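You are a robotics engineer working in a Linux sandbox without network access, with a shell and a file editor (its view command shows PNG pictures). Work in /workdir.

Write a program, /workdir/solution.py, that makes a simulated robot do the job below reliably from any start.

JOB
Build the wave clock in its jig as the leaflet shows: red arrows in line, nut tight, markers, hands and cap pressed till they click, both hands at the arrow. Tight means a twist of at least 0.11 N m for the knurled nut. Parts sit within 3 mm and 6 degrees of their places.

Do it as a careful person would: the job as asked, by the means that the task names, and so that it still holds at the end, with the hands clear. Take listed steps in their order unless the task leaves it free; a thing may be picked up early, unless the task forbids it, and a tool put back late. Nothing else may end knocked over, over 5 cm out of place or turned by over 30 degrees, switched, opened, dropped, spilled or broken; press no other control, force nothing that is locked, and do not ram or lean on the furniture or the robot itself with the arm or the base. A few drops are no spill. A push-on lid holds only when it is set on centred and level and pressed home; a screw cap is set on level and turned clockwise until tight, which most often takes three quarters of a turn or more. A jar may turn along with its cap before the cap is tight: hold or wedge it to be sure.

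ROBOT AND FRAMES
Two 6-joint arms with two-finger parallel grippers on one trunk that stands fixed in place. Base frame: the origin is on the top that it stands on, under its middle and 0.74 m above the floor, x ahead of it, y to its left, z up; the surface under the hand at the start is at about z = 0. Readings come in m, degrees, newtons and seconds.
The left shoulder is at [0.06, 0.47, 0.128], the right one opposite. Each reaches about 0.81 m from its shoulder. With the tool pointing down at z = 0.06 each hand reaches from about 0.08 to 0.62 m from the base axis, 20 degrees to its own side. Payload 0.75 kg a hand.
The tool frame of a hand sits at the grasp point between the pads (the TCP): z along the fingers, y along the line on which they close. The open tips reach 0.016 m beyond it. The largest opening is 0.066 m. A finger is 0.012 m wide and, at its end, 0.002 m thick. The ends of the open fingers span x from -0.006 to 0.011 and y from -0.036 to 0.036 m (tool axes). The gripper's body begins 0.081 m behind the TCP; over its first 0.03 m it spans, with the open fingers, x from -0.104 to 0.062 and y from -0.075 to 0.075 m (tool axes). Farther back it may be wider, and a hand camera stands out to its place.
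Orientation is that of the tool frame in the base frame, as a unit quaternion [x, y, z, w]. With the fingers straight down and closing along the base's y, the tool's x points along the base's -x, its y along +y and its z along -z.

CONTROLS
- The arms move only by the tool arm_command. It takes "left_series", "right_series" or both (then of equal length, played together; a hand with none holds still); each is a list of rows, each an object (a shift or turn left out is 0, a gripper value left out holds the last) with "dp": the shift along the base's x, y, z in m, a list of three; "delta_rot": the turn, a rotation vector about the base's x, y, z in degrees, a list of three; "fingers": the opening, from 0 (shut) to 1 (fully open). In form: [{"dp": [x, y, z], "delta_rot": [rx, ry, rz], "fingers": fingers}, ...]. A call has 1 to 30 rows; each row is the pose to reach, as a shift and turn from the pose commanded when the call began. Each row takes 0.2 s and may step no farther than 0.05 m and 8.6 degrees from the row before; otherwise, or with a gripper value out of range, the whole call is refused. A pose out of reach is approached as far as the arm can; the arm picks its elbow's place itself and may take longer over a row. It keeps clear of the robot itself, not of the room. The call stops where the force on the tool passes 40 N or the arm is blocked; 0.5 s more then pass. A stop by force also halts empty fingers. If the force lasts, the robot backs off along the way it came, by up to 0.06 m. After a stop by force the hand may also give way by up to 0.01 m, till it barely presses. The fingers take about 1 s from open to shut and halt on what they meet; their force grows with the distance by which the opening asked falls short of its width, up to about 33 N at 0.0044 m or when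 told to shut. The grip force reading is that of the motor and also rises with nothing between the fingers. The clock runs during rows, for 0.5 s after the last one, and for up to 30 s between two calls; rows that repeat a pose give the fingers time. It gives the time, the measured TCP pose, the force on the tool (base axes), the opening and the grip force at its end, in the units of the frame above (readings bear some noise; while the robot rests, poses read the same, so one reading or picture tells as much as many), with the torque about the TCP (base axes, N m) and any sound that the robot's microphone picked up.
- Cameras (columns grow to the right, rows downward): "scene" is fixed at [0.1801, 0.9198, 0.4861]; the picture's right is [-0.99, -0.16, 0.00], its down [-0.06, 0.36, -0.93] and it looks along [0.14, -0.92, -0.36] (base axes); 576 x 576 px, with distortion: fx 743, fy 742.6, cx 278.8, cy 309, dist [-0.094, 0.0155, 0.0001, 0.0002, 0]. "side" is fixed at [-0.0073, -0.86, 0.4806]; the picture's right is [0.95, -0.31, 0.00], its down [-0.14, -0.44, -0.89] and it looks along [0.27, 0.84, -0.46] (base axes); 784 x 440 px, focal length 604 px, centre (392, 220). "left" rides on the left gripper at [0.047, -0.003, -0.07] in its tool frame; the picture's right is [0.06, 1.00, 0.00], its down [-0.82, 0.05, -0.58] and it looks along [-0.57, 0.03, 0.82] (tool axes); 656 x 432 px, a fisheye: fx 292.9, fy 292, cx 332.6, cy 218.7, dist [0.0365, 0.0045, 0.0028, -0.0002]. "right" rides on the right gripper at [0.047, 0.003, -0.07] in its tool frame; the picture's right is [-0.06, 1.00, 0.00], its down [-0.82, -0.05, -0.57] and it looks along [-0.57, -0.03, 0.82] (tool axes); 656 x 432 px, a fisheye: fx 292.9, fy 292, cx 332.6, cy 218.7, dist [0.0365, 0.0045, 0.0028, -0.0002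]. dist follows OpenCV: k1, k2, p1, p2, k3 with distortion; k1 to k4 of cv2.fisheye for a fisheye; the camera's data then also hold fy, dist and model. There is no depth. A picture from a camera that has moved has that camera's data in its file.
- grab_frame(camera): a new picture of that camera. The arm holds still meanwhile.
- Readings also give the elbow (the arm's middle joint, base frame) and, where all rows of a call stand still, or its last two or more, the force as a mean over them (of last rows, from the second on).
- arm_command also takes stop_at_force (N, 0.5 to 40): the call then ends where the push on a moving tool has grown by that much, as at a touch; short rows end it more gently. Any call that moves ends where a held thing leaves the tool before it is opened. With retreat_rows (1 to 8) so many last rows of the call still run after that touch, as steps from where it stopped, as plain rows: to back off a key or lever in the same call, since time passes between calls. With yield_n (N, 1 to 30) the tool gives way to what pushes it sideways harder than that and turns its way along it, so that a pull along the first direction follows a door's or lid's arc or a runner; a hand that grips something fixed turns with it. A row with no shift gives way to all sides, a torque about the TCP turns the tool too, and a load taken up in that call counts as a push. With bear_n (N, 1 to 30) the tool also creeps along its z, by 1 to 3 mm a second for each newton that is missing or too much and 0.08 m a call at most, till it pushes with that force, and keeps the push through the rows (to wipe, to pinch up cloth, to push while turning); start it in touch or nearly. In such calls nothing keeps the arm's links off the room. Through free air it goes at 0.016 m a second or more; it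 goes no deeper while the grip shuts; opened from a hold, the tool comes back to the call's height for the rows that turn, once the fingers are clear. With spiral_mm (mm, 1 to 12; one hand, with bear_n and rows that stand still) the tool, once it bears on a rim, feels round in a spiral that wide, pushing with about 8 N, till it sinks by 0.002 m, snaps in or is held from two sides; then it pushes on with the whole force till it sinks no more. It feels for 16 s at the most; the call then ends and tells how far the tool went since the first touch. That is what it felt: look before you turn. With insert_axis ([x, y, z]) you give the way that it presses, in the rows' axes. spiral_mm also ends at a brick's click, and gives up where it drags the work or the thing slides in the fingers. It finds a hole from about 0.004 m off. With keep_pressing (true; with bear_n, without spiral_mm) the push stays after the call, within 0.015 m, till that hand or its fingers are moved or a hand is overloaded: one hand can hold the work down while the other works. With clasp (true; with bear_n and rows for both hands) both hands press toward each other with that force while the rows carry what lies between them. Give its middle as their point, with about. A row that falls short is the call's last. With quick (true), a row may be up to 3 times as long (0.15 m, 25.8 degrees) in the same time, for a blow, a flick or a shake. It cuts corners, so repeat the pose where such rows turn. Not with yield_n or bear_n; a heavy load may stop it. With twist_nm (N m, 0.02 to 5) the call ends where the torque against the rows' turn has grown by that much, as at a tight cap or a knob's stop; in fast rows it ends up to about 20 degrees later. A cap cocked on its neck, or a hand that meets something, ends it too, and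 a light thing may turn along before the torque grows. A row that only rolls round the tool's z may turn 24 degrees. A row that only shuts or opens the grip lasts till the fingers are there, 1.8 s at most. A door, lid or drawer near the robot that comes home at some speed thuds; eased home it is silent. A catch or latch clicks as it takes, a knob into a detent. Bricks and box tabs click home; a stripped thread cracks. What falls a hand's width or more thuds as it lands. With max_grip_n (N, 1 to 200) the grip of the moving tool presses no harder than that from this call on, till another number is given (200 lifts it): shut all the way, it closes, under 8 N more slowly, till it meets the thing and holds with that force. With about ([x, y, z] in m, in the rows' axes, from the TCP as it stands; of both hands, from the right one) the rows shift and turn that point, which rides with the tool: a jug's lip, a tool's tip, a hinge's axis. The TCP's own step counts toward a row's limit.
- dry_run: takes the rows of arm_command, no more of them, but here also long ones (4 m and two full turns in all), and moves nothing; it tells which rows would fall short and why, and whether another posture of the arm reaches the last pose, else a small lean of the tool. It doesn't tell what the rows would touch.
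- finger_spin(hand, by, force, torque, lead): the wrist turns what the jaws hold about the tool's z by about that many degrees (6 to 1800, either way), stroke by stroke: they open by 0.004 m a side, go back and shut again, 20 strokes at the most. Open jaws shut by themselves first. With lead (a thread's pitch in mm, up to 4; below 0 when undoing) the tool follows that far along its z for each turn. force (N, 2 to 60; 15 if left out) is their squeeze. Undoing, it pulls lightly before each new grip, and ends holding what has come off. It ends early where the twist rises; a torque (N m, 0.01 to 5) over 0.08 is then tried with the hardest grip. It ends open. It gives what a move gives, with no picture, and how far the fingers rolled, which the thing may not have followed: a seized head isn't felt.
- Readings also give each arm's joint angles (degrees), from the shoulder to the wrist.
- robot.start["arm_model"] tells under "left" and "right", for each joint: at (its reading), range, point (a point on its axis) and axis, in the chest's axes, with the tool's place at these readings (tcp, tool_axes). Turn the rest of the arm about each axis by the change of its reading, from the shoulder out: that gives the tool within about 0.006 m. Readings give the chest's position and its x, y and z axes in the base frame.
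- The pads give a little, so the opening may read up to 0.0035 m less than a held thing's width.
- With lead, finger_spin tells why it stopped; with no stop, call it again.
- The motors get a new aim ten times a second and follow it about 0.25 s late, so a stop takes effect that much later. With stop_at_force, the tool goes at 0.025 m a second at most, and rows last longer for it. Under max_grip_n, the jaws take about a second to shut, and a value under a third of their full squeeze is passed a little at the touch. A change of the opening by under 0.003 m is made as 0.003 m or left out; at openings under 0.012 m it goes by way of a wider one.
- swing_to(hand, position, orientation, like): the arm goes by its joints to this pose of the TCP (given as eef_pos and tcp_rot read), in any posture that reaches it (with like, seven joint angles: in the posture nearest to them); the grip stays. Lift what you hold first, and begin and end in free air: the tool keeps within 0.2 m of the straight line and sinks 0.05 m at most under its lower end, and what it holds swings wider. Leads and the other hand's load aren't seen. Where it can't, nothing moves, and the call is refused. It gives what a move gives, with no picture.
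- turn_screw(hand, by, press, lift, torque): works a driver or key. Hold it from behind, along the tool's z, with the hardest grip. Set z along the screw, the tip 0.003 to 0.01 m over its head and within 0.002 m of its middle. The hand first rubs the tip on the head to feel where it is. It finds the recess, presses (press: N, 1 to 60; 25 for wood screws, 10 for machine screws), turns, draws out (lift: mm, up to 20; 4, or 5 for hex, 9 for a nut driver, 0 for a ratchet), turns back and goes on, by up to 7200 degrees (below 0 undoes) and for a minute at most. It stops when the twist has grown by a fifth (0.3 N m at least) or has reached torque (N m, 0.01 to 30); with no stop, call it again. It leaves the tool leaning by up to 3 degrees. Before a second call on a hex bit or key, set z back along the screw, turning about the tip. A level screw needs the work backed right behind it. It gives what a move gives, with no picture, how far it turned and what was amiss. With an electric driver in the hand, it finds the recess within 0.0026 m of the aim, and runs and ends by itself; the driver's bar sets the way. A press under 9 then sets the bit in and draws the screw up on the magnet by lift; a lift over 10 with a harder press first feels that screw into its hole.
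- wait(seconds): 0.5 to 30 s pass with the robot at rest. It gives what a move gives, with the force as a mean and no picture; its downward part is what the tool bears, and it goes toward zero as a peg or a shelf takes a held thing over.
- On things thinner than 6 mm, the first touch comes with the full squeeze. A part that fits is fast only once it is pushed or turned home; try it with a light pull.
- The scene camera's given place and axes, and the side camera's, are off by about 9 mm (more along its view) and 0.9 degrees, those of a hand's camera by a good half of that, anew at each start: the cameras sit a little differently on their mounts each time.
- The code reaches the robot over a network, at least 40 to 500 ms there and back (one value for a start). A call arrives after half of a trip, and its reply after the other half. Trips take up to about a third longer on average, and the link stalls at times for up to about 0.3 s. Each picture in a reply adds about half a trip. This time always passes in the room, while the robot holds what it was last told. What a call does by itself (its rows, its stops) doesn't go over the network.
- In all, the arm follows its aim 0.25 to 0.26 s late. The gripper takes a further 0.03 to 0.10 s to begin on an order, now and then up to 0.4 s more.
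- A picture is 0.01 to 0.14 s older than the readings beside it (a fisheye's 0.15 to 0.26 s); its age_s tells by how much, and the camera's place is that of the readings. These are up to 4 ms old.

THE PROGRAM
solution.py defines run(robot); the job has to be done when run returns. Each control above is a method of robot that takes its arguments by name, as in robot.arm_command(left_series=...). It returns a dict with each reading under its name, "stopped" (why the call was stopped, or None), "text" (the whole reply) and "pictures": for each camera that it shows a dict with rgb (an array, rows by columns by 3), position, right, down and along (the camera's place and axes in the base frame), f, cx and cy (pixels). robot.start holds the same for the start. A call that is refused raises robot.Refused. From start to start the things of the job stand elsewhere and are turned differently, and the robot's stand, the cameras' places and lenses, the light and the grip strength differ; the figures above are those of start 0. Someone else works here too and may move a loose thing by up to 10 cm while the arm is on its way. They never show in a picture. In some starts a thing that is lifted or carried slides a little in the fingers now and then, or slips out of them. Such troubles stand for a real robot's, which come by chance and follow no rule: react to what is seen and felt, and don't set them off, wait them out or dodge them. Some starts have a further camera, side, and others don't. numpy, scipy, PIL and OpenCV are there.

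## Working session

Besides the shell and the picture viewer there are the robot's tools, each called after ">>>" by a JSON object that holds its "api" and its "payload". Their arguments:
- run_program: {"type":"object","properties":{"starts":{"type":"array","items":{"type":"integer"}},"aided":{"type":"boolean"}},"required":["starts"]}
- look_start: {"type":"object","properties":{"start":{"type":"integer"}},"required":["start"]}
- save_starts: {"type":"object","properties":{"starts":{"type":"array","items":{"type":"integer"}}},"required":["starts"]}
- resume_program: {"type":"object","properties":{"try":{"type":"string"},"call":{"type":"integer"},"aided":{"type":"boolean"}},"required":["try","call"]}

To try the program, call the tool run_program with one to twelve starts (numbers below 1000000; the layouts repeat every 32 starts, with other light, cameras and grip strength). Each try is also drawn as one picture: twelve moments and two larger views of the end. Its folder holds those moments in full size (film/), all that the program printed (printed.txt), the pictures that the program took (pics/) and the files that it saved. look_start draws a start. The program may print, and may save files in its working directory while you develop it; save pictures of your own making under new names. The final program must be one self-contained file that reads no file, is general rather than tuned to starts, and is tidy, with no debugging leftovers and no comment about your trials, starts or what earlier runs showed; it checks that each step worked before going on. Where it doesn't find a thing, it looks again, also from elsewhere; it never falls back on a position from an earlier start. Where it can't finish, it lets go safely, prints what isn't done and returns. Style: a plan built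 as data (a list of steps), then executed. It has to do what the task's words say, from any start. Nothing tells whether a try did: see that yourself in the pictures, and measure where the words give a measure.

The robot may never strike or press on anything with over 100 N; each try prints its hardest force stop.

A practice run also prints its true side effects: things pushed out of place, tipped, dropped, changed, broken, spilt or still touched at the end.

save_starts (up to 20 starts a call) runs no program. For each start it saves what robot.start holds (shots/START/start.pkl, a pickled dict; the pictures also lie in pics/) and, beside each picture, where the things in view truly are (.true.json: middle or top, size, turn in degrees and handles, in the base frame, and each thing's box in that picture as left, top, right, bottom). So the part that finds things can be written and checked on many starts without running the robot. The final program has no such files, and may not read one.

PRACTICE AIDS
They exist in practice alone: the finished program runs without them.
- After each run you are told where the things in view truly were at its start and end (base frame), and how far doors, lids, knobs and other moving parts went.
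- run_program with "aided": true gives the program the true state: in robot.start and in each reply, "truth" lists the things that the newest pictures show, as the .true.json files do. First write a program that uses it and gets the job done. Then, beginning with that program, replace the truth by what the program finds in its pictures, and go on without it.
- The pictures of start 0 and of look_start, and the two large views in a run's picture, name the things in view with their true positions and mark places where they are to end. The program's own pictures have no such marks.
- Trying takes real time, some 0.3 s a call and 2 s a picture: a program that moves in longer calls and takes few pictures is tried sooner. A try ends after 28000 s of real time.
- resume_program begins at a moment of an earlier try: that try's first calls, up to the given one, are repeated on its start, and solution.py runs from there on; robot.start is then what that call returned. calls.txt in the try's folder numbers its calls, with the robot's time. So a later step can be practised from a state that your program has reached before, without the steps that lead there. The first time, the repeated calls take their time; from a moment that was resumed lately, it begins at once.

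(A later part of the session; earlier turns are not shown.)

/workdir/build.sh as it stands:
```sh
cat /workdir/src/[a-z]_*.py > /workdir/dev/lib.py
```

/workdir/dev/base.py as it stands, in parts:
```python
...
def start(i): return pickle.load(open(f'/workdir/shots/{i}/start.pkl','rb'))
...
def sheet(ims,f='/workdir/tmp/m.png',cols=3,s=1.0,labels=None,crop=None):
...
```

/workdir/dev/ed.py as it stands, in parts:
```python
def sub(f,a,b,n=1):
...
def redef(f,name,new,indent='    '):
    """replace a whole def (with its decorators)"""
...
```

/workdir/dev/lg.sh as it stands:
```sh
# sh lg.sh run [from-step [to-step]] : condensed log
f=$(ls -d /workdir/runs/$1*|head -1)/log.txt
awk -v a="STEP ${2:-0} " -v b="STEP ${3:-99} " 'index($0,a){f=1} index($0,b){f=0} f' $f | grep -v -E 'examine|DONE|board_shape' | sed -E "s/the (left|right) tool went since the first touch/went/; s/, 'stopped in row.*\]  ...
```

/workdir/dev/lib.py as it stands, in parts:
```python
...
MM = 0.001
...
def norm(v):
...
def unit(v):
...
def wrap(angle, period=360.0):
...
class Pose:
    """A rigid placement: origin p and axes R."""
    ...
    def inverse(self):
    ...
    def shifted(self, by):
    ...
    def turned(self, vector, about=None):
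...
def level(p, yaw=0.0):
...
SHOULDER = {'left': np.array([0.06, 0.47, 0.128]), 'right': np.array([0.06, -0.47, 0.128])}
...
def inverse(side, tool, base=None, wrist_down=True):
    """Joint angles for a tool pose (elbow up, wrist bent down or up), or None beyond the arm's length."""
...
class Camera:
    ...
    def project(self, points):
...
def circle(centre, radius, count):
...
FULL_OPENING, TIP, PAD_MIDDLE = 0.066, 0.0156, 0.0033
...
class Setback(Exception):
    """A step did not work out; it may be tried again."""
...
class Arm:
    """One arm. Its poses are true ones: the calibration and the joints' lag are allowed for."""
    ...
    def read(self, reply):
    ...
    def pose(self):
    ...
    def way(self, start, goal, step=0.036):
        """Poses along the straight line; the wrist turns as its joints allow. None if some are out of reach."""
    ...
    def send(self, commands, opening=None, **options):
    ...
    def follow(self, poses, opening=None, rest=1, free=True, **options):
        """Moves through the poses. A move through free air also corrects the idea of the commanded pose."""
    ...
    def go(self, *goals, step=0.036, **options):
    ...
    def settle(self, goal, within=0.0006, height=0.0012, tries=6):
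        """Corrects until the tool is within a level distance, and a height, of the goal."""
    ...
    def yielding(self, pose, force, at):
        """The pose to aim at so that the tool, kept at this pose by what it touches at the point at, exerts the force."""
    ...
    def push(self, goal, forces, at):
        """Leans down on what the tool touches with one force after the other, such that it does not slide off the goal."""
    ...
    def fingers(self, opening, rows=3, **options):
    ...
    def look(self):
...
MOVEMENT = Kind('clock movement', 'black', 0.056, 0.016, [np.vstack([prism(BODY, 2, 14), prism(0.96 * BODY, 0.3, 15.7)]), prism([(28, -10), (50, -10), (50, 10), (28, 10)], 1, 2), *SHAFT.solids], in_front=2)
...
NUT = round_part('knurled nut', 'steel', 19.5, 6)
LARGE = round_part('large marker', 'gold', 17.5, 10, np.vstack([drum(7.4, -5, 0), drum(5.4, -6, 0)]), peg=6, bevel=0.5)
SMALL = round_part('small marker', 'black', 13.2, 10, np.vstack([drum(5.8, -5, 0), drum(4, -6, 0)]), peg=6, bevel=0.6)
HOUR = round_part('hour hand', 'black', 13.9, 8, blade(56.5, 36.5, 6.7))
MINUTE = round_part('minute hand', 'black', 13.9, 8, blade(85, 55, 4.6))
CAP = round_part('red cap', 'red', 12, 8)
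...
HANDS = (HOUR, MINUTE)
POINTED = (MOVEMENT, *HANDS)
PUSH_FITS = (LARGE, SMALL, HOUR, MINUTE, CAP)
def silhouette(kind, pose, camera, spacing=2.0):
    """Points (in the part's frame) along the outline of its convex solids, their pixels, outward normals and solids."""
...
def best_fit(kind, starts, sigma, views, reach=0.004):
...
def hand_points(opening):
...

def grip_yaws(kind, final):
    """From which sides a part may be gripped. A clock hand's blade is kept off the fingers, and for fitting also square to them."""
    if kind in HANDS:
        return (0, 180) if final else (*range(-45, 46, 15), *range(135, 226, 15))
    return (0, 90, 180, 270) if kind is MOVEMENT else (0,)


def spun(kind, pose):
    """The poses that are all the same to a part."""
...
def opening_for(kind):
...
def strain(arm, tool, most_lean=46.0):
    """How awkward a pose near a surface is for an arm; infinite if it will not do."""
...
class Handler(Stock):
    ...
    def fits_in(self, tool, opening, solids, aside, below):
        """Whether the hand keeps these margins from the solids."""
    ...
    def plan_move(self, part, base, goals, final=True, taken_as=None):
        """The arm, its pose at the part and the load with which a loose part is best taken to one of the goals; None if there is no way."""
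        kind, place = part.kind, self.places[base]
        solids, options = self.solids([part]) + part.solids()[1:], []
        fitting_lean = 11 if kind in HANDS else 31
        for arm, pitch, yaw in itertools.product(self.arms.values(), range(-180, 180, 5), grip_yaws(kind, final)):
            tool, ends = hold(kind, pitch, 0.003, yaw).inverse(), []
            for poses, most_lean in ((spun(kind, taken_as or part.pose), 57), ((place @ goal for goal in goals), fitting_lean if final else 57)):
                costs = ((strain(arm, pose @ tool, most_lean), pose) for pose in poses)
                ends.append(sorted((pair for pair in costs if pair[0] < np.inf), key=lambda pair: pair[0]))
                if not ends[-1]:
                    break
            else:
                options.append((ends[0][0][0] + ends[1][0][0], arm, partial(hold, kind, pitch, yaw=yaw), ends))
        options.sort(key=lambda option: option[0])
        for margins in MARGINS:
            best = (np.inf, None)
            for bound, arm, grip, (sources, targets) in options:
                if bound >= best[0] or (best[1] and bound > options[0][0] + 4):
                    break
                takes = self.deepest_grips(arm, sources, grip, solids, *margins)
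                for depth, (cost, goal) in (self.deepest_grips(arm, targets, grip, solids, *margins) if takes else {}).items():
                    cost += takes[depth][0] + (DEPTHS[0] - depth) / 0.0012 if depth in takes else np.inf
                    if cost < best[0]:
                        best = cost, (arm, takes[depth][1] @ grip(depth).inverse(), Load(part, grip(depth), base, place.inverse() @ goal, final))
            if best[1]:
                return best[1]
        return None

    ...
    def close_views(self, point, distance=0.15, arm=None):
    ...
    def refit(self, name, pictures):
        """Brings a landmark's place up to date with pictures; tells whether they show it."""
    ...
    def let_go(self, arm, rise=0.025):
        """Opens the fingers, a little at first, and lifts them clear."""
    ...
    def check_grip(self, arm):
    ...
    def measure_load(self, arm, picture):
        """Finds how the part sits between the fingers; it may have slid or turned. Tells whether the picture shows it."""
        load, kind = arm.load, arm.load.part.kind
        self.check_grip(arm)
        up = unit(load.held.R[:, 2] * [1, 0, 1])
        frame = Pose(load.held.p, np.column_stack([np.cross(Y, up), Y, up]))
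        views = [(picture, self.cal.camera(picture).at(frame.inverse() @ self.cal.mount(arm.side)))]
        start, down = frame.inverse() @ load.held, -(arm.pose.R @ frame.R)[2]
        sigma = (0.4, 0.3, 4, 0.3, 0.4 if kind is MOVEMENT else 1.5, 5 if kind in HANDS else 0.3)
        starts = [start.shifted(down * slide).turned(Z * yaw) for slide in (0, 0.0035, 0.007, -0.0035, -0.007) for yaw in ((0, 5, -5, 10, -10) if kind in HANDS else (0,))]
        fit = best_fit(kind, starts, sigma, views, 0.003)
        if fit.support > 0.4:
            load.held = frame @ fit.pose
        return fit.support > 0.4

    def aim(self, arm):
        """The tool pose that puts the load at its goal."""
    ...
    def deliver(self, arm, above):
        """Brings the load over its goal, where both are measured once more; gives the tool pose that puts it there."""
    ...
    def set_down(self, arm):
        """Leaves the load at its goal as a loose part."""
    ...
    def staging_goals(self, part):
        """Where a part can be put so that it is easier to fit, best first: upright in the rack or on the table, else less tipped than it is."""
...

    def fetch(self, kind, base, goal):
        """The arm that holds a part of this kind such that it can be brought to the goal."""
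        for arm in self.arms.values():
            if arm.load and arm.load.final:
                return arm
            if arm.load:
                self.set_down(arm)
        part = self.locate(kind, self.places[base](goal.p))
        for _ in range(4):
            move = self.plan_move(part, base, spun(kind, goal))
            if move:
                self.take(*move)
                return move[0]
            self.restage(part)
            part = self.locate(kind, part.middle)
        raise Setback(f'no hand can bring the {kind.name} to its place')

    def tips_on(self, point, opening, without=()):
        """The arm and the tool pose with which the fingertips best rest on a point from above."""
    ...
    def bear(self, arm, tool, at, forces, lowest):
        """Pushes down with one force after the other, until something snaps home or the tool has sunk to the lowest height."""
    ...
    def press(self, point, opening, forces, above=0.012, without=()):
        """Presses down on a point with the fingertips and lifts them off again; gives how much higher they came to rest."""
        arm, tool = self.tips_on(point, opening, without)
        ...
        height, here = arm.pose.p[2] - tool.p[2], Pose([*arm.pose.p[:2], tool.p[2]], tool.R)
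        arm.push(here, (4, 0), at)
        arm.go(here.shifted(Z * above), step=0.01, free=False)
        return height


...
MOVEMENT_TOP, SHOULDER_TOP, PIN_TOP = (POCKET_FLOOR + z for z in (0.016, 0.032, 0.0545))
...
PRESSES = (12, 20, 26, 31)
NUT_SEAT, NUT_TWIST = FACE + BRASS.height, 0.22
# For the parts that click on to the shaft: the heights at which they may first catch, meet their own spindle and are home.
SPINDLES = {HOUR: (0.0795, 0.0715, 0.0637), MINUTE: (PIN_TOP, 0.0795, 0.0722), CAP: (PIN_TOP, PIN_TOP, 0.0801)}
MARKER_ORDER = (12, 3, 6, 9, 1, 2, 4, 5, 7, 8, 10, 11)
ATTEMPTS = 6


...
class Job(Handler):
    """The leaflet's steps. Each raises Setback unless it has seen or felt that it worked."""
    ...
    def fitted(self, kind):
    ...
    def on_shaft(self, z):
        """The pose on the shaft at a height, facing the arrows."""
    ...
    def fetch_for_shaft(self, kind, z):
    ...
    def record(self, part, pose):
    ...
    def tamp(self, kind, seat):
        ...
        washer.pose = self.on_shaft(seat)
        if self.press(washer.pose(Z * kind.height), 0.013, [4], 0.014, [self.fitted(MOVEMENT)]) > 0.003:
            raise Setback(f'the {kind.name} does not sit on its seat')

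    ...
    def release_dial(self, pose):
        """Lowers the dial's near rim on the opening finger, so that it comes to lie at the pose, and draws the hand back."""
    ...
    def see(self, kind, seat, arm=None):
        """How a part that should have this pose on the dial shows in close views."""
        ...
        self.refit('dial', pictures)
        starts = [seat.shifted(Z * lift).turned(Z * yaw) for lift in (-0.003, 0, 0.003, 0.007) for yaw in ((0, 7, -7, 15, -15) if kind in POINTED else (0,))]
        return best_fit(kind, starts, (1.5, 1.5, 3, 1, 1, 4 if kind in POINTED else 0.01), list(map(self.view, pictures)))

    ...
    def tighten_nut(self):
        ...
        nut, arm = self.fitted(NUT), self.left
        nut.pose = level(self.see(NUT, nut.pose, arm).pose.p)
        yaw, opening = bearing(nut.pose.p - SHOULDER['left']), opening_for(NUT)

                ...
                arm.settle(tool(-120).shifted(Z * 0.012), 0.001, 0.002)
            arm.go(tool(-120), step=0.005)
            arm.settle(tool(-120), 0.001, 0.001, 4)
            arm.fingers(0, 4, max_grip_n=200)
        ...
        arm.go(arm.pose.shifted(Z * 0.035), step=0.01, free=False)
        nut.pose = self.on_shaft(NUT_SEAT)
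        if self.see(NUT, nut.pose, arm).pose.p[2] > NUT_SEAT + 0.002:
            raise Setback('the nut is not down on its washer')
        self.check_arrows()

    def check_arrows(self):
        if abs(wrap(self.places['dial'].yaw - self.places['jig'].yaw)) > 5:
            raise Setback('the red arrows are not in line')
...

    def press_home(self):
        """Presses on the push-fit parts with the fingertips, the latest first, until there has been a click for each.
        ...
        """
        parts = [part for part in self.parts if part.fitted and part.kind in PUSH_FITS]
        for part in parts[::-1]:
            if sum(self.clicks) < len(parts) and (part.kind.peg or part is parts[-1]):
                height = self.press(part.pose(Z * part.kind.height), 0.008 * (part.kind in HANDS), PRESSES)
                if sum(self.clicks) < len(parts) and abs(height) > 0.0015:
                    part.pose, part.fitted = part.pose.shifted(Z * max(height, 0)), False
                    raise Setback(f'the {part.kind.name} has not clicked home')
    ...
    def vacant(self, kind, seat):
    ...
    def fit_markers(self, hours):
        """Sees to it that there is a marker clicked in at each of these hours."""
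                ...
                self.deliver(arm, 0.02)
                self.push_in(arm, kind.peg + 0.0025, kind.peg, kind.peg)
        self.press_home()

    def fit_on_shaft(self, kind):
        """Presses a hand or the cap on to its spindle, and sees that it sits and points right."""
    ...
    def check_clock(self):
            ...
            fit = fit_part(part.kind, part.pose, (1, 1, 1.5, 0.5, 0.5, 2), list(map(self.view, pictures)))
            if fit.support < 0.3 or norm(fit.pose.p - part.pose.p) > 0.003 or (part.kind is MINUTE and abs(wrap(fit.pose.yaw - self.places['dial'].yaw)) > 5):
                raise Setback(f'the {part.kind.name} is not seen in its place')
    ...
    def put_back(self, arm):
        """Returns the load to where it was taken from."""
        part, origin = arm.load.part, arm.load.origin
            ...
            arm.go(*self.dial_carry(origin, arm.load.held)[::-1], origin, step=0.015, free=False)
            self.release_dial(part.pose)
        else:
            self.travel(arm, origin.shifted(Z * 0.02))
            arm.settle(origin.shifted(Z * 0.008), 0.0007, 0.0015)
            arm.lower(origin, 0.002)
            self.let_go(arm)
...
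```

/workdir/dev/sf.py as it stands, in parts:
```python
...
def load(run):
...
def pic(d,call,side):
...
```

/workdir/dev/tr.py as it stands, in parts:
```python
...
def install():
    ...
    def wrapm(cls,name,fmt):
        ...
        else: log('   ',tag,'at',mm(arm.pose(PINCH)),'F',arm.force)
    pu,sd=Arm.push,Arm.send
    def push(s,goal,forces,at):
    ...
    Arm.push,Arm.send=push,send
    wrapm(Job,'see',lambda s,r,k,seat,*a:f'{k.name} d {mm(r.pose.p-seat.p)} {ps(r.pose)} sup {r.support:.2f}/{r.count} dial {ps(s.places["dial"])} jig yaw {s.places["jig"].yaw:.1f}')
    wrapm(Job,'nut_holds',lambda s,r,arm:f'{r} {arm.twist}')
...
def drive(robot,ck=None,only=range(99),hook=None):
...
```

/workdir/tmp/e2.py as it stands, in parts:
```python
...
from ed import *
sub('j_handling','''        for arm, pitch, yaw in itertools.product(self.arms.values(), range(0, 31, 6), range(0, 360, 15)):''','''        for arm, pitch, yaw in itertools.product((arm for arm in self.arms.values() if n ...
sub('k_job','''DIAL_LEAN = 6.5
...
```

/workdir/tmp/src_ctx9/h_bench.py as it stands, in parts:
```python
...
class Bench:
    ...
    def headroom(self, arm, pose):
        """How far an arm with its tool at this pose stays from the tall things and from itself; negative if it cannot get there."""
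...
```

```bash
cd /workdir/runs; for d in 039_*; do echo -n "${d/_start/_}: "; grep -h TRIAL $d/log.txt | grep -v red | sed -E 's/.*TRIAL (.)[a-z]* (.)[a-z]* ([0-9.]+) ([0-9.]+).*sweeps ([0-9]).* (IN|OUT).*/\1\2 \3 \4 \5 \6/' | awk '$4>0{printf "%s%s%s ", ($1==p?"":$1":"), $4, ($5=="OUT"?"X":""); p=$1}'; echo; done; grep -h TRIAL 039_*/log.txt | grep -v red | sed -E 's/.*TRIAL (.)[a-z]* (.)[a-z]* ([0-9.]+) ([0-9.]+).*sweeps ([0-9]).* (IN|OUT).*/\1\2 \3 \4 \5 \6/' | awk '$4>0{k=$2" "$3; n[k]+=$4; s[k]+=($5=="IN"); for(i=1;i<=$4;i++){N[i]++}; if($5=="IN")S[$4]++} END{for(k in n)print k,s[k],n[k]; for(i=1;i<=6;i++)print i,S[i],N[i]}'; grep -h "TRIAL.*sweeps 6.*OUT" 039_*/log.txt | sed -E 's/ +/ /g; s/, / /g; s/TRIAL//; s/top.*push//' | cut -c1-190
```

```text
039_34: hl:4 1 1 1 1 1 ml:4 1 3 5 2 2 1 
039_41: hr:1 1 1 1 2 2 2 4 1 1 2 6 mr:1 1 1 1 
039_47: 
039_49: hl:6X 6X 6X 6X 3 1 ml:2 2 3 1 3 1 1 1 
039_52: ml:1 1 
039_62: hr:1 1 1 1 1 1 1 2 3 2 
3.5 4.5 8 20
2 4.5 13 25
3.5 2.5 15 34
2 2.5 15 34
1 31 55
2 10 24
3 5 14
4 3 9
5 1 6
6 1 5
#438  hour left 3.5 2.5  [0.6 0.4 8.3] sweeps 6 [0.4 -0.5 8.2] [0.8 -0.1 8.2] [1.0 -0.5 8.1] [1.2 -0.7 7.9] [1.1 -0.4 7.9] [0.4 0.3 8.1] OUT w 0.012
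#448  hour left 2 4.5  [0.5 -0.4 7.8] sweeps 6 [0.5 -0.3 7.9] [0.8 -0.2 7.9] [0.9 -0.7 7.8] [1.3 -0.3 7.6] [1.3 -0.3 7.7] [1.3 -0.3 7.6] OUT w 0.012
#462  hour left 3.5 4.5  [0.1 1.5 8.9] sweeps 6 [-0.3 1.3 7.6] [0.6 -0.9 7.8] [-0.5 -0.7 7.7] [1.0 -0.4 7.6] [0.1 1.5 7.3] [-0.5 0.6 7.4] OUT w 0.012
#477  hour left 2 2.5  [0.0 -0.1 7.8] sweeps 6 [1.7 0.9 7.3] [1.4 0.3 7.3] [-0.2 -0.1 7.6] [0.9 1.2 7.4] [0.9 1.2 7.5] [1.4 -0.0 7.2] OUT w 0.012
```

```bash
cd /workdir/dev; cat > t1.py <<'E'
from sf import *
ims=[]
for spec in ['039_start34:684','039_start34:690','039_start34:846','039_start34:671']:
    run,call=spec.split(':'); d,F=load(run)
    n,w,what,f,V=[f for f in F if f[0]==int(call) and f[2] is not None and getattr(f[2],'name','')=='minute hand'][0]
    c,side,cam,width=V[0]; p=pic(d,c,side)
    p.rgb=(255*(p.rgb/255.)**0.5).astype(np.uint8)
    u=cam.project(f.pose(Z*0.004)).round().astype(int)
    im=cv2.resize(p.rgb[u[1]-45:u[1]+45,u[0]-45:u[0]+45],None,fx=3.4,fy=3.4,interpolation=cv2.INTER_CUBIC)
    for q in silhouette(what,f.pose,cam,4)[1]: cv2.circle(im,tuple(((q-u+45.5)*3.4).round().astype(int).tolist()),1,(255,0,255),-1)
    ims.append(im)
sheet(ims,cols=4)
E
python t1.py
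```

```text
(no output)
```

View /workdir/tmp/m.png

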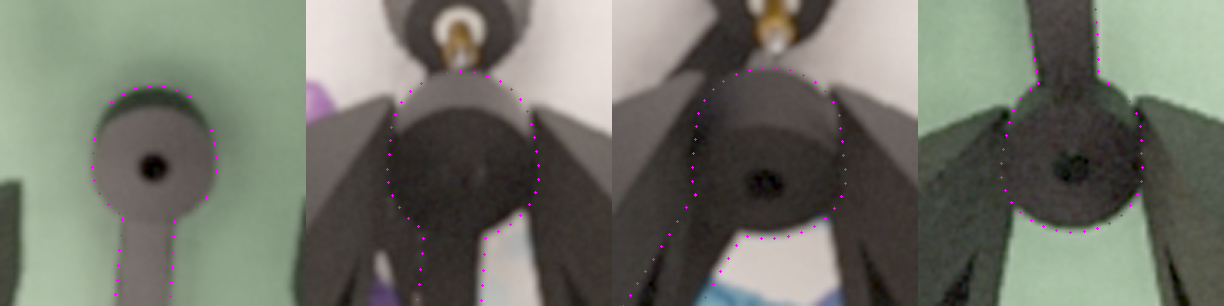

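```bash
cd /workdir/dev; W=190 sh lg.sh 039_start34 26 27 | grep -v -E "refit|push3|TRIAL|before|NOTE left None \['went" | tail -32
```

```text
#891 take w 0.0129
#894 fit measure_load minute hand d [-0.1 0.2 0.7] [-0. 1.3 -4.6] sup 0.83/126 -> [-0.1 0.2 0.7]
#898 spiral [0.6 -0.5 13.2] [-1.1 -0.9 0.3] F [ 0.6 1. 14.5] w 0.0129
#899 spiral [0.5 -0.6 11.6] [-1.1 -0.9 -0.7] F [-2.5 5.8 8.3] w 0.0122
#900 spiral [-1.2 -0.0 7.4] [-1.1 -0.3 -0.1] F [-1.9 6.7 10.4] w 0.0122
#901 push12 [-2.2 -0.6 -1.4] [0.2 0.3 0.5] F [ 0.6 2.2 24.1] w 0.0122
#903 fit measure_load minute hand d [-0.0 -0.3 3.1] [ 0. -0.3 -1.1] sup 0.24/29 -> [-0.0 -0.3 3.1]
#903 PRINT Setback: the minute hand does not find its way in.
#903 RECOVER
#906 fit measure_load minute hand d [-0.2 0.1 11.1] [ 0. 0.1 -17. ] sup 0.42/21 -> [-0.2 0.1 11.1]
#911 spiral [0.5 -0.9 14.0] [-1.2 -0.9 -0.3] F [-1.9 4.2 10.3] w 0.0122
#912 spiral [0.5 -1.9 10.2] [-1.1 -0.9 0.8] F [-1. 3.1 10.1] w 0.0103
#913 push12 [0.4 -2.1 10.1] [-1.1 -0.8 -0.2] F [-4.1 7.9 34.6] w 0.0103
#915 fit measure_load minute hand d [0.1 -0.1 5.1] [ 0. 0.2 -3.5] sup 0.69/25 -> [0.1 -0.1 5.1]
#915 PRINT Setback: the minute hand does not find its way in.
#915 RECOVER
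#922 let_go [133.1 28.6 16.6] yaw-154.7 tilt1.1 miss [-173.8 -76.6 -55.6]
#934 plan_move minute hand [132.8 29.2 0.1] yaw-148.1 tilt0.3 left gripyaw [-1.0 0.0 0.09] lean 5/5 depth 2.5 to dial [301.5 101.6 72.2] yaw-0.4 tilt0.0 q [ 79. 26. 95. 6. 58. -76.] [59. 19.
#938 fit take minute hand d [-0.2 0.6 0.0] [-0. 0. 0.] sup 0.97/169 -> [132.6 29.7 0.1] yaw-148.1 tilt0.3
#942 take w 0.0129
#945 fit measure_load minute hand d [-0.1 0.2 0.1] [-0.2 3.5 -0.8] sup 0.81/109 -> [-0.1 0.2 0.1]
#950 spiral [0.6 -1.3 8.0] [-1.1 -1.1 -1.1] F [ 1.6 -5.7 12.2] w 0.0129
#951 spiral [0.7 -1.3 7.9] [-1.1 -1. -0.9] F [ 4.4 -4.9 11.2] w 0.0129
#952 spiral [0.7 -1.3 7.8] [-1.2 -0.9 -1.1] F [ 2.6 -5.3 11. ] w 0.0129
#953 push12 [-0.5 -0.5 -2.5] [0. 0.1 1. ] F [ 0.9 -0.7 18.2] w 0.0122
#955 fit measure_load minute hand d [-0.1 -0.0 -12.2] [0. 0.4 5.1] sup 0.21/32 -> [-0.1 -0.0 -12.2]
#955 let_go [301.1 101.1 69.8] yaw0.7 tilt0.1 miss [-0.5 -0.5 -2.4]
#963 NOTE left None ['heard: snap'] at [305.1 101.5 96.2] w 0.009
#963 push12 at [301.8 101.4 80.6] F [ 0.5 -1.7 11.1]
#964 push0 at [301.1 102.5 80.7] F [-2. 3.2 -2. ]
#965 press height 0.4
#969 see minute hand d [-0.3 -0.0 0.7] [301.3 101.6 72.9] yaw1.0 tilt0.2 sup 0.37/92 dial [301.8 101.5 55.0] yaw-0.7 tilt0.0 jig yaw -0.0
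```

```bash
cd /workdir/dev; python sf.py 037_start56:$(grep -m1 "see red cap" ../runs/037_start56/log.txt | cut -d' ' -f1 | tr -d '#'):see 037_start56:$(grep -m1 "measure_load red cap" ../runs/037_start56/log.txt | cut -d' ' -f1 | tr -d '#'):measure; W=170 sh lg.sh 037_start56 27 28 | grep -v refit
```

```text
#797 STEP 27 red cap clicked on
#801 plan_move red cap [361.0 -422.6 -0.0] yaw0.0 tilt0.0 right lean 5/5 depth 2.5 to dial [252.1 45.8 80.1] yaw74.9 tilt0.0 q [ 7. 4. 130. 6. 44. -4.] [67. 40. 54. 5. 83
#803 fit take red cap d [-0.0 -0.1 -0.0] [-0. -0. -0.] sup 0.93/53 -> [360.9 -422.7 -0.0] yaw0.0 tilt0.0
#808 take w 0.0106
#810 fit measure_load red cap d [0.2 -0.1 -0.3] [ 0. -0. -0.] sup 1.00/26 -> [0.2 -0.1 -0.3]
#824 before [-0.6 0.7 1.8] [ 0. -0.1 0.2] F [3.1 8.9 4.1] w 0.0106
#825 NOTE right None ['went: [0.0001 -0.0001 -0.0001]'] at [252.6 48.7 99.2] w 0.0106
#825 spiral [-0.0 0.6 1.6] [ 1.8 -0.7 -0.3] F [ 3.4 7.8 15.4] w 0.0106
#826 push12 [-0.3 0.2 -0.9] [ 0.1 -0.2 0.8] F [-2.2 -3.9 21.9] w 0.0106
#827 push20 [-0.2 0.1 -1.0] [-0.1 -0.2 0.8] F [-4.4 -8.8 27.2] w 0.0106
#828 push26 [-0.1 -0.0 -1.1] [-0.2 -0.1 0.8] F [-2.8 -5.8 36. ] w 0.0106
#829 NOTE right the force on the tool passed its limit at 42 N (the readings are from after the stop) ['stopped in row 6 (right hand): the force on the tool passed its li
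#829 push31 [-0.6 0.2 -0.7] [-0.3 -0.1 0.8] F [-2.9 -6.4 -2.1] w 0.0106
#830 push3 [-0.3 0.5 -0.7] [ 0.1 -0.2 0.1] F [0.7 1.1 5.1] w 0.0106
#831 fit measure_load red cap d [0.0 -0.0 2.9] [0. 0. 0.] sup 1.00/26 -> [0.0 -0.0 2.9]
#831 let_go [251.8 46.3 82.2] yaw75.0 tilt0.3 miss [-0.3 0.5 2.1]
#839 push12 at [254.3 51.7 93.9] F [ 0.4 1.2 14.5]
#840 push20 at [255.3 51.5 93.2] F [-0.8 -0.5 19.7]
#841 NOTE right None ['heard: snap'] at [254.5 51.3 108.3] w 0.0
#841 push26 at [254.7 51.4 92.3] F [ 3.7 8.7 31.3]
#842 push0 at [254.1 50.8 93.3] F [-3.5 -8.4 -2.6]
#843 press height 3.1
#847 see red cap d [-0.3 0.6 0.4] [251.7 46.4 80.5] yaw-0.1 tilt0.1 sup 0.94/85 dial [252.1 45.8 55.0] yaw-0.2 tilt0.0 jig yaw -0.0
```

View /workdir/tmp/m.png

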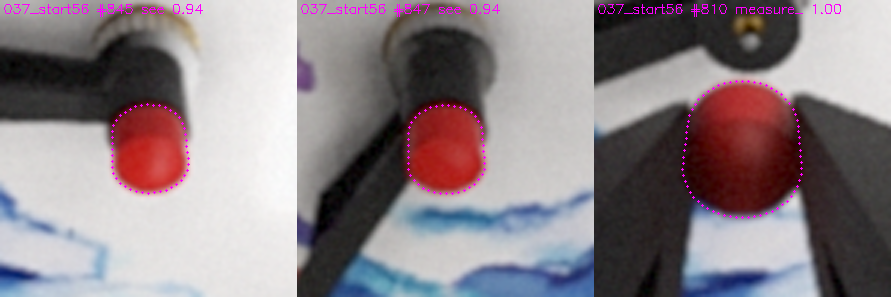

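```bash
cd /workdir/runs; cat 03[67]_*/log.txt | awk '/plan_move/{k=$3" "$4} /push4 \[/{gsub(/[][,]/,""); h=$5; getline; printf "%s %.1f %s\n", k, h, ($2=="before"?"spiral":"direct")}' | sort -k1,1 -k3,3n | awk '{if($1!=p)printf "\n%s: ",$1; p=$1; printf "%s ",$3}'; echo; cat 03[679]_*/log.txt | awk '/plan_move/{k=$3; f=1} /before \[/&&k=="red"&&f{gsub(/[][,]/,""); printf "%s ", $5; f=0}'; echo;  grep -h "TRIAL red" 039_*/log.txt | sed -E 's/.*push \[[^,]*,[^,]*, ([^]]*)\].*/\1/' | sort -n | tr '\n' ' '
```

```text
hour: -0.5 7.9 8.1 47.7 51.0 100.5 
large: 1.8 1.9 2.0 2.5 2.6 2.7 3.3 3.3 3.5 3.5 3.6 3.7 3.8 4.7 4.8 5.2 5.3 5.4 5.5 5.6 5.7 6.1 6.2 6.2 6.2 6.3 6.3 6.3 6.4 6.4 6.6 6.6 6.6 6.6 6.7 6.7 6.7 6.7 6.7 6.7 6.8 6.8 6.9 7.2 7.3 7.4 7.5 7.7 
red: 3.1 5.5 
small: 1.2 1.2 1.2 1.3 1.4 1.4 1.4 1.4 1.5 1.6 1.6 1.7 1.8 1.8 1.8 1.9 1.9 1.9 2.0 2.0 2.0 2.2 2.2 2.3 2.3 2.3 2.3 2.5 2.5 2.7 2.7 2.9 3.0 3.2 3.2 3.3 3.3 3.4 3.4 3.4 3.5 3.6 3.6 3.8 3.8 3.9 3.9 3.9 4.0 4.1 4.1 4.2 4.3 4.4 4.5 4.7 4.7 4.7 4.8 4.8 4.8 4.8 4.9 5.1 5.2 5.2 5.2 5.2 5.3 5.3 5.4 5.4 5.5 5.5 5.6 5.6 5.7 5.8 5.9 5.9 5.9 6.2 8.8 10.7 
2.1 5.7 3.5 2.6 4.8 1.8 1.8 5.4 1.9 
2.1 3.0 3.2 3.3 3.6 3.7 3.9 4.1 4.8 4.8 4.9 5.0 5.0 5.1 5.1 5.2 5.2 5.3 5.3 5.5 5.5 5.7 6.0 6.8 
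```

```bash
cd /workdir/dev; cp -r ../src ../tmp/src_ctx10; cat > e1.py <<'E'
from ed import *
redef('j_handling','grip_yaws','''
def grip_yaws(kind):
    """From which sides a part may be gripped. A clock hand's hub has eight flats and turns in the fingers unless it is held by them."""
    return (22.5, -22.5, 157.5, -157.5) if kind in HANDS else (0, 90, 180, 270) if kind is MOVEMENT else (0,)
''','')
sub('j_handling','grip_yaws(kind, final))','grip_yaws(kind))')
sub('j_handling','''1.5, 5 if kind in HANDS else 0.3)
        starts = [start.shifted(down * slide).turned(Z * yaw) for slide in (0, 0.0035, 0.007, -0.0035, -0.007) for yaw in ((0, 5, -5, 10, -10) if kind in HANDS else (0,))]
        fit = best_fit(kind, starts, sigma, views, 0.003)
''','''1.5, 0.6 if kind in HANDS else 0.3)
        fit = best_fit(kind, [start.shifted(down * slide) for slide in (0, 0.0035, 0.007, -0.0035, -0.007)], sigma, views, 0.003)
''')
sub('j_handling','''    def fetch(self, kind, base, goal):''','''    def lay_aside(self, arm):
        """Stands the load on a free place on the table, however it sits in the fingers."""
        load, solids = arm.load, self.solids()
        load.part.pose = arm.pose @ load.held
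        for base, goals in self.staging_goals(load.part):
            tools = [goal @ load.held.inverse() for goal in goals if base == 'table']
            for tool in sorted((tool for tool in tools if strain(arm, tool, 57) < np.inf), key=partial(strain, arm, most_lean=57)):
                tool = tool.shifted(Z * max(0, 0.0015 - tool(hand_points(arm.width))[:, 2].min()))
                if self.fits_in(tool, opening_for(load.part.kind), solids, 0.003, 0) and self.headroom(arm, tool) > 0.012:
                    load.base, load.goal, load.final = base, tool @ load.held, False
                    return self.set_down(arm)
        raise Setback(f'there is no room to lay the {load.part.kind.name} aside')

    def fetch(self, kind, base, goal):''')
sub('j_handling','''        arm.push(here, (4, 0), at)
        arm.go(here.shifted(Z * above)''','''        arm.push(here, (4, 0), at)
        if arm.width > opening + 0.003:
            arm.fingers(arm.width + 0.008)
        arm.go(here.shifted(Z * above)''')
sub('k_job','''# For the parts that click on to the shaft: the heights at which they may first catch, meet their own spindle and are home.
SPINDLES = {HOUR: (0.0795, 0.0715, 0.0637), MINUTE: (PIN_TOP, 0.0795, 0.0722), CAP: (PIN_TOP, PIN_TOP, 0.0801)}
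''','''SEATS, CAP_DOME = {HOUR: 0.0637, MINUTE: 0.0722, CAP: 0.0801}, 0.003
# A push-fit part that has sunk to less than this above its seat has found its way in.
ENTRIES = {LARGE: 0.0043, SMALL: 0.0043, HOUR: 0.0065, MINUTE: 0.0063, CAP: 0.004}
# Where it is set down, one try after the other: millimetres from its seat towards the arm's shoulder, and across that.
PECKS = ((0.7, 0), (0.2, 0), (1.3, 0), (0.7, 0), (1.2, 0.4), (1.2, -0.4))
''')
sub('k_job',"0.013, [4], 0.014, [self.fitted(MOVEMENT)]) > 0.003:","0.013, [8], 0.014, [self.fitted(MOVEMENT)]) > 0.004:")
sub('k_job',"for yaw in ((0, 7, -7, 15, -15) if kind in POINTED else (0,))]","for yaw in (range(-49, 50, 7) if kind in POINTED else (0,))]")
sub('k_job','''        nut.pose = level(self.see(NUT, nut.pose, arm).pose.p)
''','''        self.refit('dial', self.close_views(nut.pose.p, 0.15, arm))
        nut.pose = self.on_shaft(nut.pose.p[2])
''')
sub('k_job','''            arm.go(tool(-120), step=0.005)
''','''            else:
                arm.go(arm.pose.shifted(Z * 0.005), tool(-120).shifted(Z * 0.005), step=0.005)
            arm.go(tool(-120), step=0.004)
''')
sub('k_job','''        nut.pose = self.on_shaft(NUT_SEAT)
        if self.see(NUT, nut.pose, arm).pose.p[2] > NUT_SEAT + 0.002:
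            raise Setback('the nut is not down on its washer')
''','''        if min(nut.pose.p[2], self.see(NUT, nut.pose, arm).pose.p[2]) > NUT_SEAT + 0.002:
            raise Setback('the nut has stuck before it was down on its washer')
        nut.pose = self.on_shaft(NUT_SEAT)
''')
sub('k_job',"self.places['jig'].yaw)) > 5:","self.places['jig'].yaw)) > ASKEW:")
sub('k_job',"ATTEMPTS = 6\n","ASKEW, ATTEMPTS = 6, 6\n")
redef('k_job','push_in','''
    def miss(self, arm):
        """How far the load is from its goal."""
        return (arm.pose @ arm.load.held).p - (self.places[arm.load.base] @ arm.load.goal).p

    def rub(self, arm, tool, inward, number):
        """Rubs a clock hand to and fro, row by row, over the step on which it hangs. The thinner spindle in its bore keeps it from straying."""
        across = np.cross(Z, inward)
        fast, slow = (3 * inward, 0.8 * across) if number % 3 == 2 else (3 * across, 2.2 * inward)
        forces = [fast * np.sin(3.5 * np.pi * part) + slow * part * (-1) ** number - 3.5 * Z for part in np.linspace(-1, 1, 25)]
        arm.follow([arm.yielding(tool, force, arm.load.held.p) for force in [-2 * Z, *forces, -3.5 * Z]], free=False)

    def feel_for_seat(self, arm, clear):
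        """Sets the load down lightly, from the height clear above its goal, until it sinks in; in the end it also feels round."""
        kind, clicks = arm.load.part.kind, sum(self.clicks)
        entry, inward = ENTRIES[kind], unit((SHOULDER[arm.side] - self.aim(arm).p) * [1, 1, 0])
        for number, (inset, offset) in enumerate(PECKS):
            tool = self.aim(arm).shifted((inset * inward + offset * np.cross(Z, inward)) * MM)
            low = tool.shifted(Z * (entry - 0.0015))
            if number:
                arm.go(Pose([*arm.pose.p[:2], tool.p[2] + clear], tool.R), step=0.003, free=False)
            arm.settle(tool.shifted(Z * clear), 0.0004, 0.0012)
            arm.follow((arm.way(arm.pose, low, 0.002) or []) + [arm.yielding(low, -Z * force, arm.load.held.p) for force in (1, 2)], free=False)
            for count in range(6 if kind in HANDS else 0):
                if entry < self.miss(arm)[2] < entry + 0.0045:
                    self.rub(arm, tool.shifted(Z * entry), inward, count)
            if kind not in HANDS and number > 3 and self.miss(arm)[2] > entry:
                arm.send([arm.command] * 5, bear_n=10, spiral_mm=3 if kind.peg else 2, insert_axis=[0, 0, -1])
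            self.check_grip(arm)
            if sum(self.clicks) > clicks or self.miss(arm)[2] < entry:
                return
        raise Setback(f'the {kind.name} does not find its way in')

    def push_in(self, arm, clear):
        """Finds the load's way in and pushes it home, or as far as the grip will bear."""
        load, tool, clicks = arm.load, self.aim(arm), sum(self.clicks)
        self.feel_for_seat(arm, clear)
        if sum(self.clicks) == clicks and norm(self.miss(arm)[:2]) < 0.004:
            self.bear(arm, Pose([*arm.pose.p[:2], tool.p[2]], tool.R), load.held.p, PRESSES, tool.p[2] + 0.0002)
            arm.push(Pose(arm.pose.p, tool.R), (8, 5, 3, 3), load.held.p)
        if sum(self.clicks) == clicks:
            self.measure_load(arm, arm.look())
            if self.miss(arm)[2] > ENTRIES[load.part.kind] + 0.0007 or norm(self.miss(arm)[:2]) > 0.0045:
                raise Setback(f'the {load.part.kind.name} has not gone in')
        self.let_go(arm)
        self.record(load.part, self.places[load.base] @ load.goal)
''')
sub('k_job',"self.press(part.pose(Z * part.kind.height), 0.008 * (part.kind in HANDS), PRESSES)","self.press(part.pose(Z * (part.kind.height + CAP_DOME * (part.kind is CAP))), 0.006 * (part.kind in HANDS), PRESSES)")
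sub('k_job',"self.push_in(arm, kind.peg + 0.0025, kind.peg, kind.peg)","self.push_in(arm, kind.peg + 0.003)")
redef('k_job','fit_on_shaft','''
    def sight_on_shaft(self, kind, highest):
        """Sees that a hand or the cap sits on the shaft, at most so far above its seat, and points right. Else, if it has not clicked, it counts as loose."""
        part, seat = self.fitted(kind), self.on_shaft(SEATS[kind])
        seen = self.see(kind, seat)
        miss, askew = seen.pose.p - seat.p, abs(wrap(seen.pose.yaw - seat.yaw)) * (kind in HANDS)
        loose = sum(self.clicks) < len(self.push_fits())
        if seen.support < 0.3 or norm(miss[:2]) > 0.003 or miss[2] > highest or askew > ASKEW - 2 * loose:
            if loose:
                part.pose, part.fitted = seen.pose, False
            raise Setback(f'the {kind.name} is not seen on its spindle, pointing right')

    def fit_on_shaft(self, kind):
        """Presses a hand or the cap on to its spindle."""
        seat = SEATS[kind]
        if self.vacant(kind, self.on_shaft(seat)):
            self.fit_markers(MARKER_ORDER)
            arm = self.fetch_for_shaft(kind, seat)
            self.deliver(arm, PIN_TOP + 0.014 - seat)
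            self.push_in(arm, PIN_TOP + 0.004 - seat)
        if sum(self.clicks) < len(self.push_fits()):
            self.sight_on_shaft(kind, ENTRIES[kind])
            self.press_home()
        self.sight_on_shaft(kind, 0.0025)
''')
sub('k_job','''    def press_home(self):''','''    def push_fits(self):
        return [part for part in self.parts if part.fitted and part.kind in PUSH_FITS]

    def press_home(self):''')
sub('k_job',"        parts = [part for part in self.parts if part.fitted and part.kind in PUSH_FITS]\n","        parts = self.push_fits()\n")
sub('k_job',"abs(wrap(fit.pose.yaw - self.places['dial'].yaw)) > 5)","abs(wrap(fit.pose.yaw - self.places['dial'].yaw)) > ASKEW)")
sub('k_job','''        """Returns the load to where it was taken from."""''','''        """Gets rid of the load: a push-fit part is laid aside, any other goes back to where it was taken from."""''')
sub('k_job','''            self.release_dial(part.pose)
        else:''','''            self.release_dial(part.pose)
        elif part.kind in PUSH_FITS:
            self.measure_load(arm, arm.look())
            self.lay_aside(arm)
        else:''')
E
python e1.py; sh ../build.sh; python -c "import lib"; sed -n 1,54p ../src/h_bench.py | grep -n -A22 "^class Part"; grep -n "'table'" ../src/h_bench.py
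```

```text
20:class Part:
21-    """A part on the bench or in the clock."""
22-    kind: Kind
23-    pose: Pose
24-    fitted: bool = False
25-
26-    @property
27-    def middle(self):
28-        return self.kind.middle(self.pose)
29-
30-    def solids(self):
31-        """Its body, then what stands out from it."""
32-        if self.kind is MOVEMENT:
33-            return [Solid(self.pose, 0.056, 0.056, 0.016), Solid(self.pose, 0.008, None, 0.032), Solid(self.pose, 0.005, None, 0.0415),
34-                    Solid(self.pose, 0.003, None, 0.0545), Solid(self.pose @ level([0.039, 0, 0]), 0.022, 0.018, 0.002)]
35-        solids = [Solid(self.pose, self.kind.width, None, self.kind.height)]
36-        if self.kind in HANDS:
37-            length, breadth = self.kind.solids[1].max(0)[:2]
38-            solids += [Solid(self.pose @ level([length / 2 + 0.008, 0, 0]), length - 0.016, 2 * breadth, 0.0015), Solid(self.pose @ level([0.008, 0, 0]), 0.016, 0.008, 0.0015)]
39-        return solids
40-
41-
42-class Bench:
50:        self.places, self.parts, self.stand = {'table': Pose()}, [], None
```

```bash
cd /workdir/dev; cat > e1.py <<'E'
from ed import *
redef('k_job','fit_on_shaft','''
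    def fit_on_shaft(self, kind):
        """Presses a hand or the cap on to its spindle."""
        seat = SEATS[kind]
        self.fit_markers(MARKER_ORDER)
        if self.vacant(kind, self.on_shaft(seat)):
            arm = self.fetch_for_shaft(kind, seat)
            self.deliver(arm, PIN_TOP + 0.014 - seat)
            self.push_in(arm, PIN_TOP + 0.004 - seat)
        self.press_home()
        self.sight_on_shaft(kind, 0.0025)
''')
sub('k_job','''(part.kind.peg or part is parts[-1]):
''','''(part.kind.peg or part is parts[-1]):
                if not part.kind.peg:
                    self.sight_on_shaft(part.kind, ENTRIES[part.kind])
''')
sub('k_job','np.sin(3.5 * np.pi * part)','np.sin(3 * np.pi * part)')
E
python e1.py; sh ../build.sh
python - <<'E'
s=open('/workdir/dev/tr.py').read()
a=s.index("    pu,sd=Arm.push,Arm.send"); b=s.index("    wrapm(Job,'see'")
s=s[:a]+'''    pu,sd,fo,ru=Arm.push,Arm.send,Arm.follow,Job.rub
    def push(s,goal,forces,at): pu(s,goal,forces,at); miss('push%d'%forces[-1],s)
    def send(s,c,opening=None,**o):
        sd(s,c,opening,**o)
        if 'bear_n' in o: miss('spiral',s)
    def follow(s,*a,**k):
        r=fo(s,*a,**k); who=sys._getframe(1).f_code.co_name
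        if who in('feel_for_seat','rub'): miss('peck' if who!='rub' else 'rub',s)
        return r
    Arm.push,Arm.send,Arm.follow=push,send,follow
'''+s[b:]
open('/workdir/dev/tr.py','w').write(s)
E
cat > t2.py <<'E'
import pickle,glob,time
from lib import *
np.set_printoptions(precision=0,suppress=True,linewidth=190)
for f in sorted(glob.glob('../runs/03[67]_*/ck_12.pkl')):
    n,job=pickle.load(open(f,'rb')); out=[]
    for kind in (HOUR,MINUTE,CAP):
        part=job.loose(kind)[0]; goal=job.places['dial'].inverse()@job.on_shaft(SEATS[kind])
        m=job.plan_move(part,'dial',spun(kind,goal)); how=''
        if not m:
            for base,goals in job.staging_goals(part):
                m=job.plan_move(part,base,goals,False)
                if m: break
            how='staged(%s)'%(m and m[0].side[0])
            if m: part.pose=job.places[m[2].base]@m[2].goal; m=job.plan_move(part,'dial',spun(kind,goal))
        if not m: out.append(how+'NONE'); continue
        arm,tool,l=m; g=job.places['dial']@l.goal@l.held.inverse()
        job.parts.remove(part); job.record(part,job.on_shaft(SEATS[kind]))
        try: a,t=job.tips_on(part.pose(Z*(kind.height+CAP_DOME*(kind is CAP))),0.006*(kind in HANDS)); tp='%s%.0f'%(a.side[0],180-t.tilt)
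        except Setback as e: tp='NOPRESS'
        out.append(f'{how}{arm.side[0]} lean{180-g.tilt:.0f} d{1000*(TIP-l.held(Z*kind.height/2)[2]):.1f} y{g.yaw:.0f} {tp}')
    print(f[8:19],' | '.join(out))
E
python t2.py
```

```text
036_start21 staged(r)l lean0 d1.5 y157 l6 | staged(r)l lean0 d1.5 y157 l6 | r lean15 d1.5 y-120 l6
036_start22 staged(r)l lean0 d1.5 y158 l6 | staged(r)l lean0 d1.5 y158 l6 | r lean25 d0.5 y-120 l6
036_start23 r lean10 d1.5 y22 l6 | r lean10 d1.5 y22 l6 | r lean15 d1.5 y-121 l6
036_start5/ staged(r)l lean0 d1.5 y157 l6 | staged(r)l lean0 d1.5 y157 l6 | r lean15 d1.5 y-120 l6
037_start34 staged(r)l lean0 d1.5 y156 l6 | staged(r)l lean0 d1.5 y156 l6 | r lean20 d0.5 y-106 l6
037_start37 staged(r)l lean0 d1.5 y158 l6 | staged(r)l lean0 d1.5 y158 l6 | r lean15 d1.5 y-119 l6
037_start41 r lean10 d1.5 y-156 l6 | r lean10 d1.5 y24 l6 | r lean5 d2.5 y-104 l6
037_start49 r lean10 d1.5 y23 l6 | r lean10 d1.5 y23 l6 | r lean15 d1.5 y-119 l6
037_start52 staged(r)l lean0 d1.5 y158 l6 | staged(r)l lean0 d1.5 y158 l6 | r lean15 d1.5 y-120 l6
037_start55 r lean10 d1.5 y21 l6 | r lean10 d1.5 y21 l6 | r lean15 d1.5 y-122 l6
037_start56 r lean10 d1.5 y-158 l6 | r lean10 d1.5 y22 l6 | r lean5 d2.5 y-106 l6
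```

```bash
cd /workdir
cat > solution.py <<'E'
import sys
sys.path.insert(0, '/workdir/dev')
import tr
def run(robot):
    tr.drive(robot)
E
```

```text
(no output)
```

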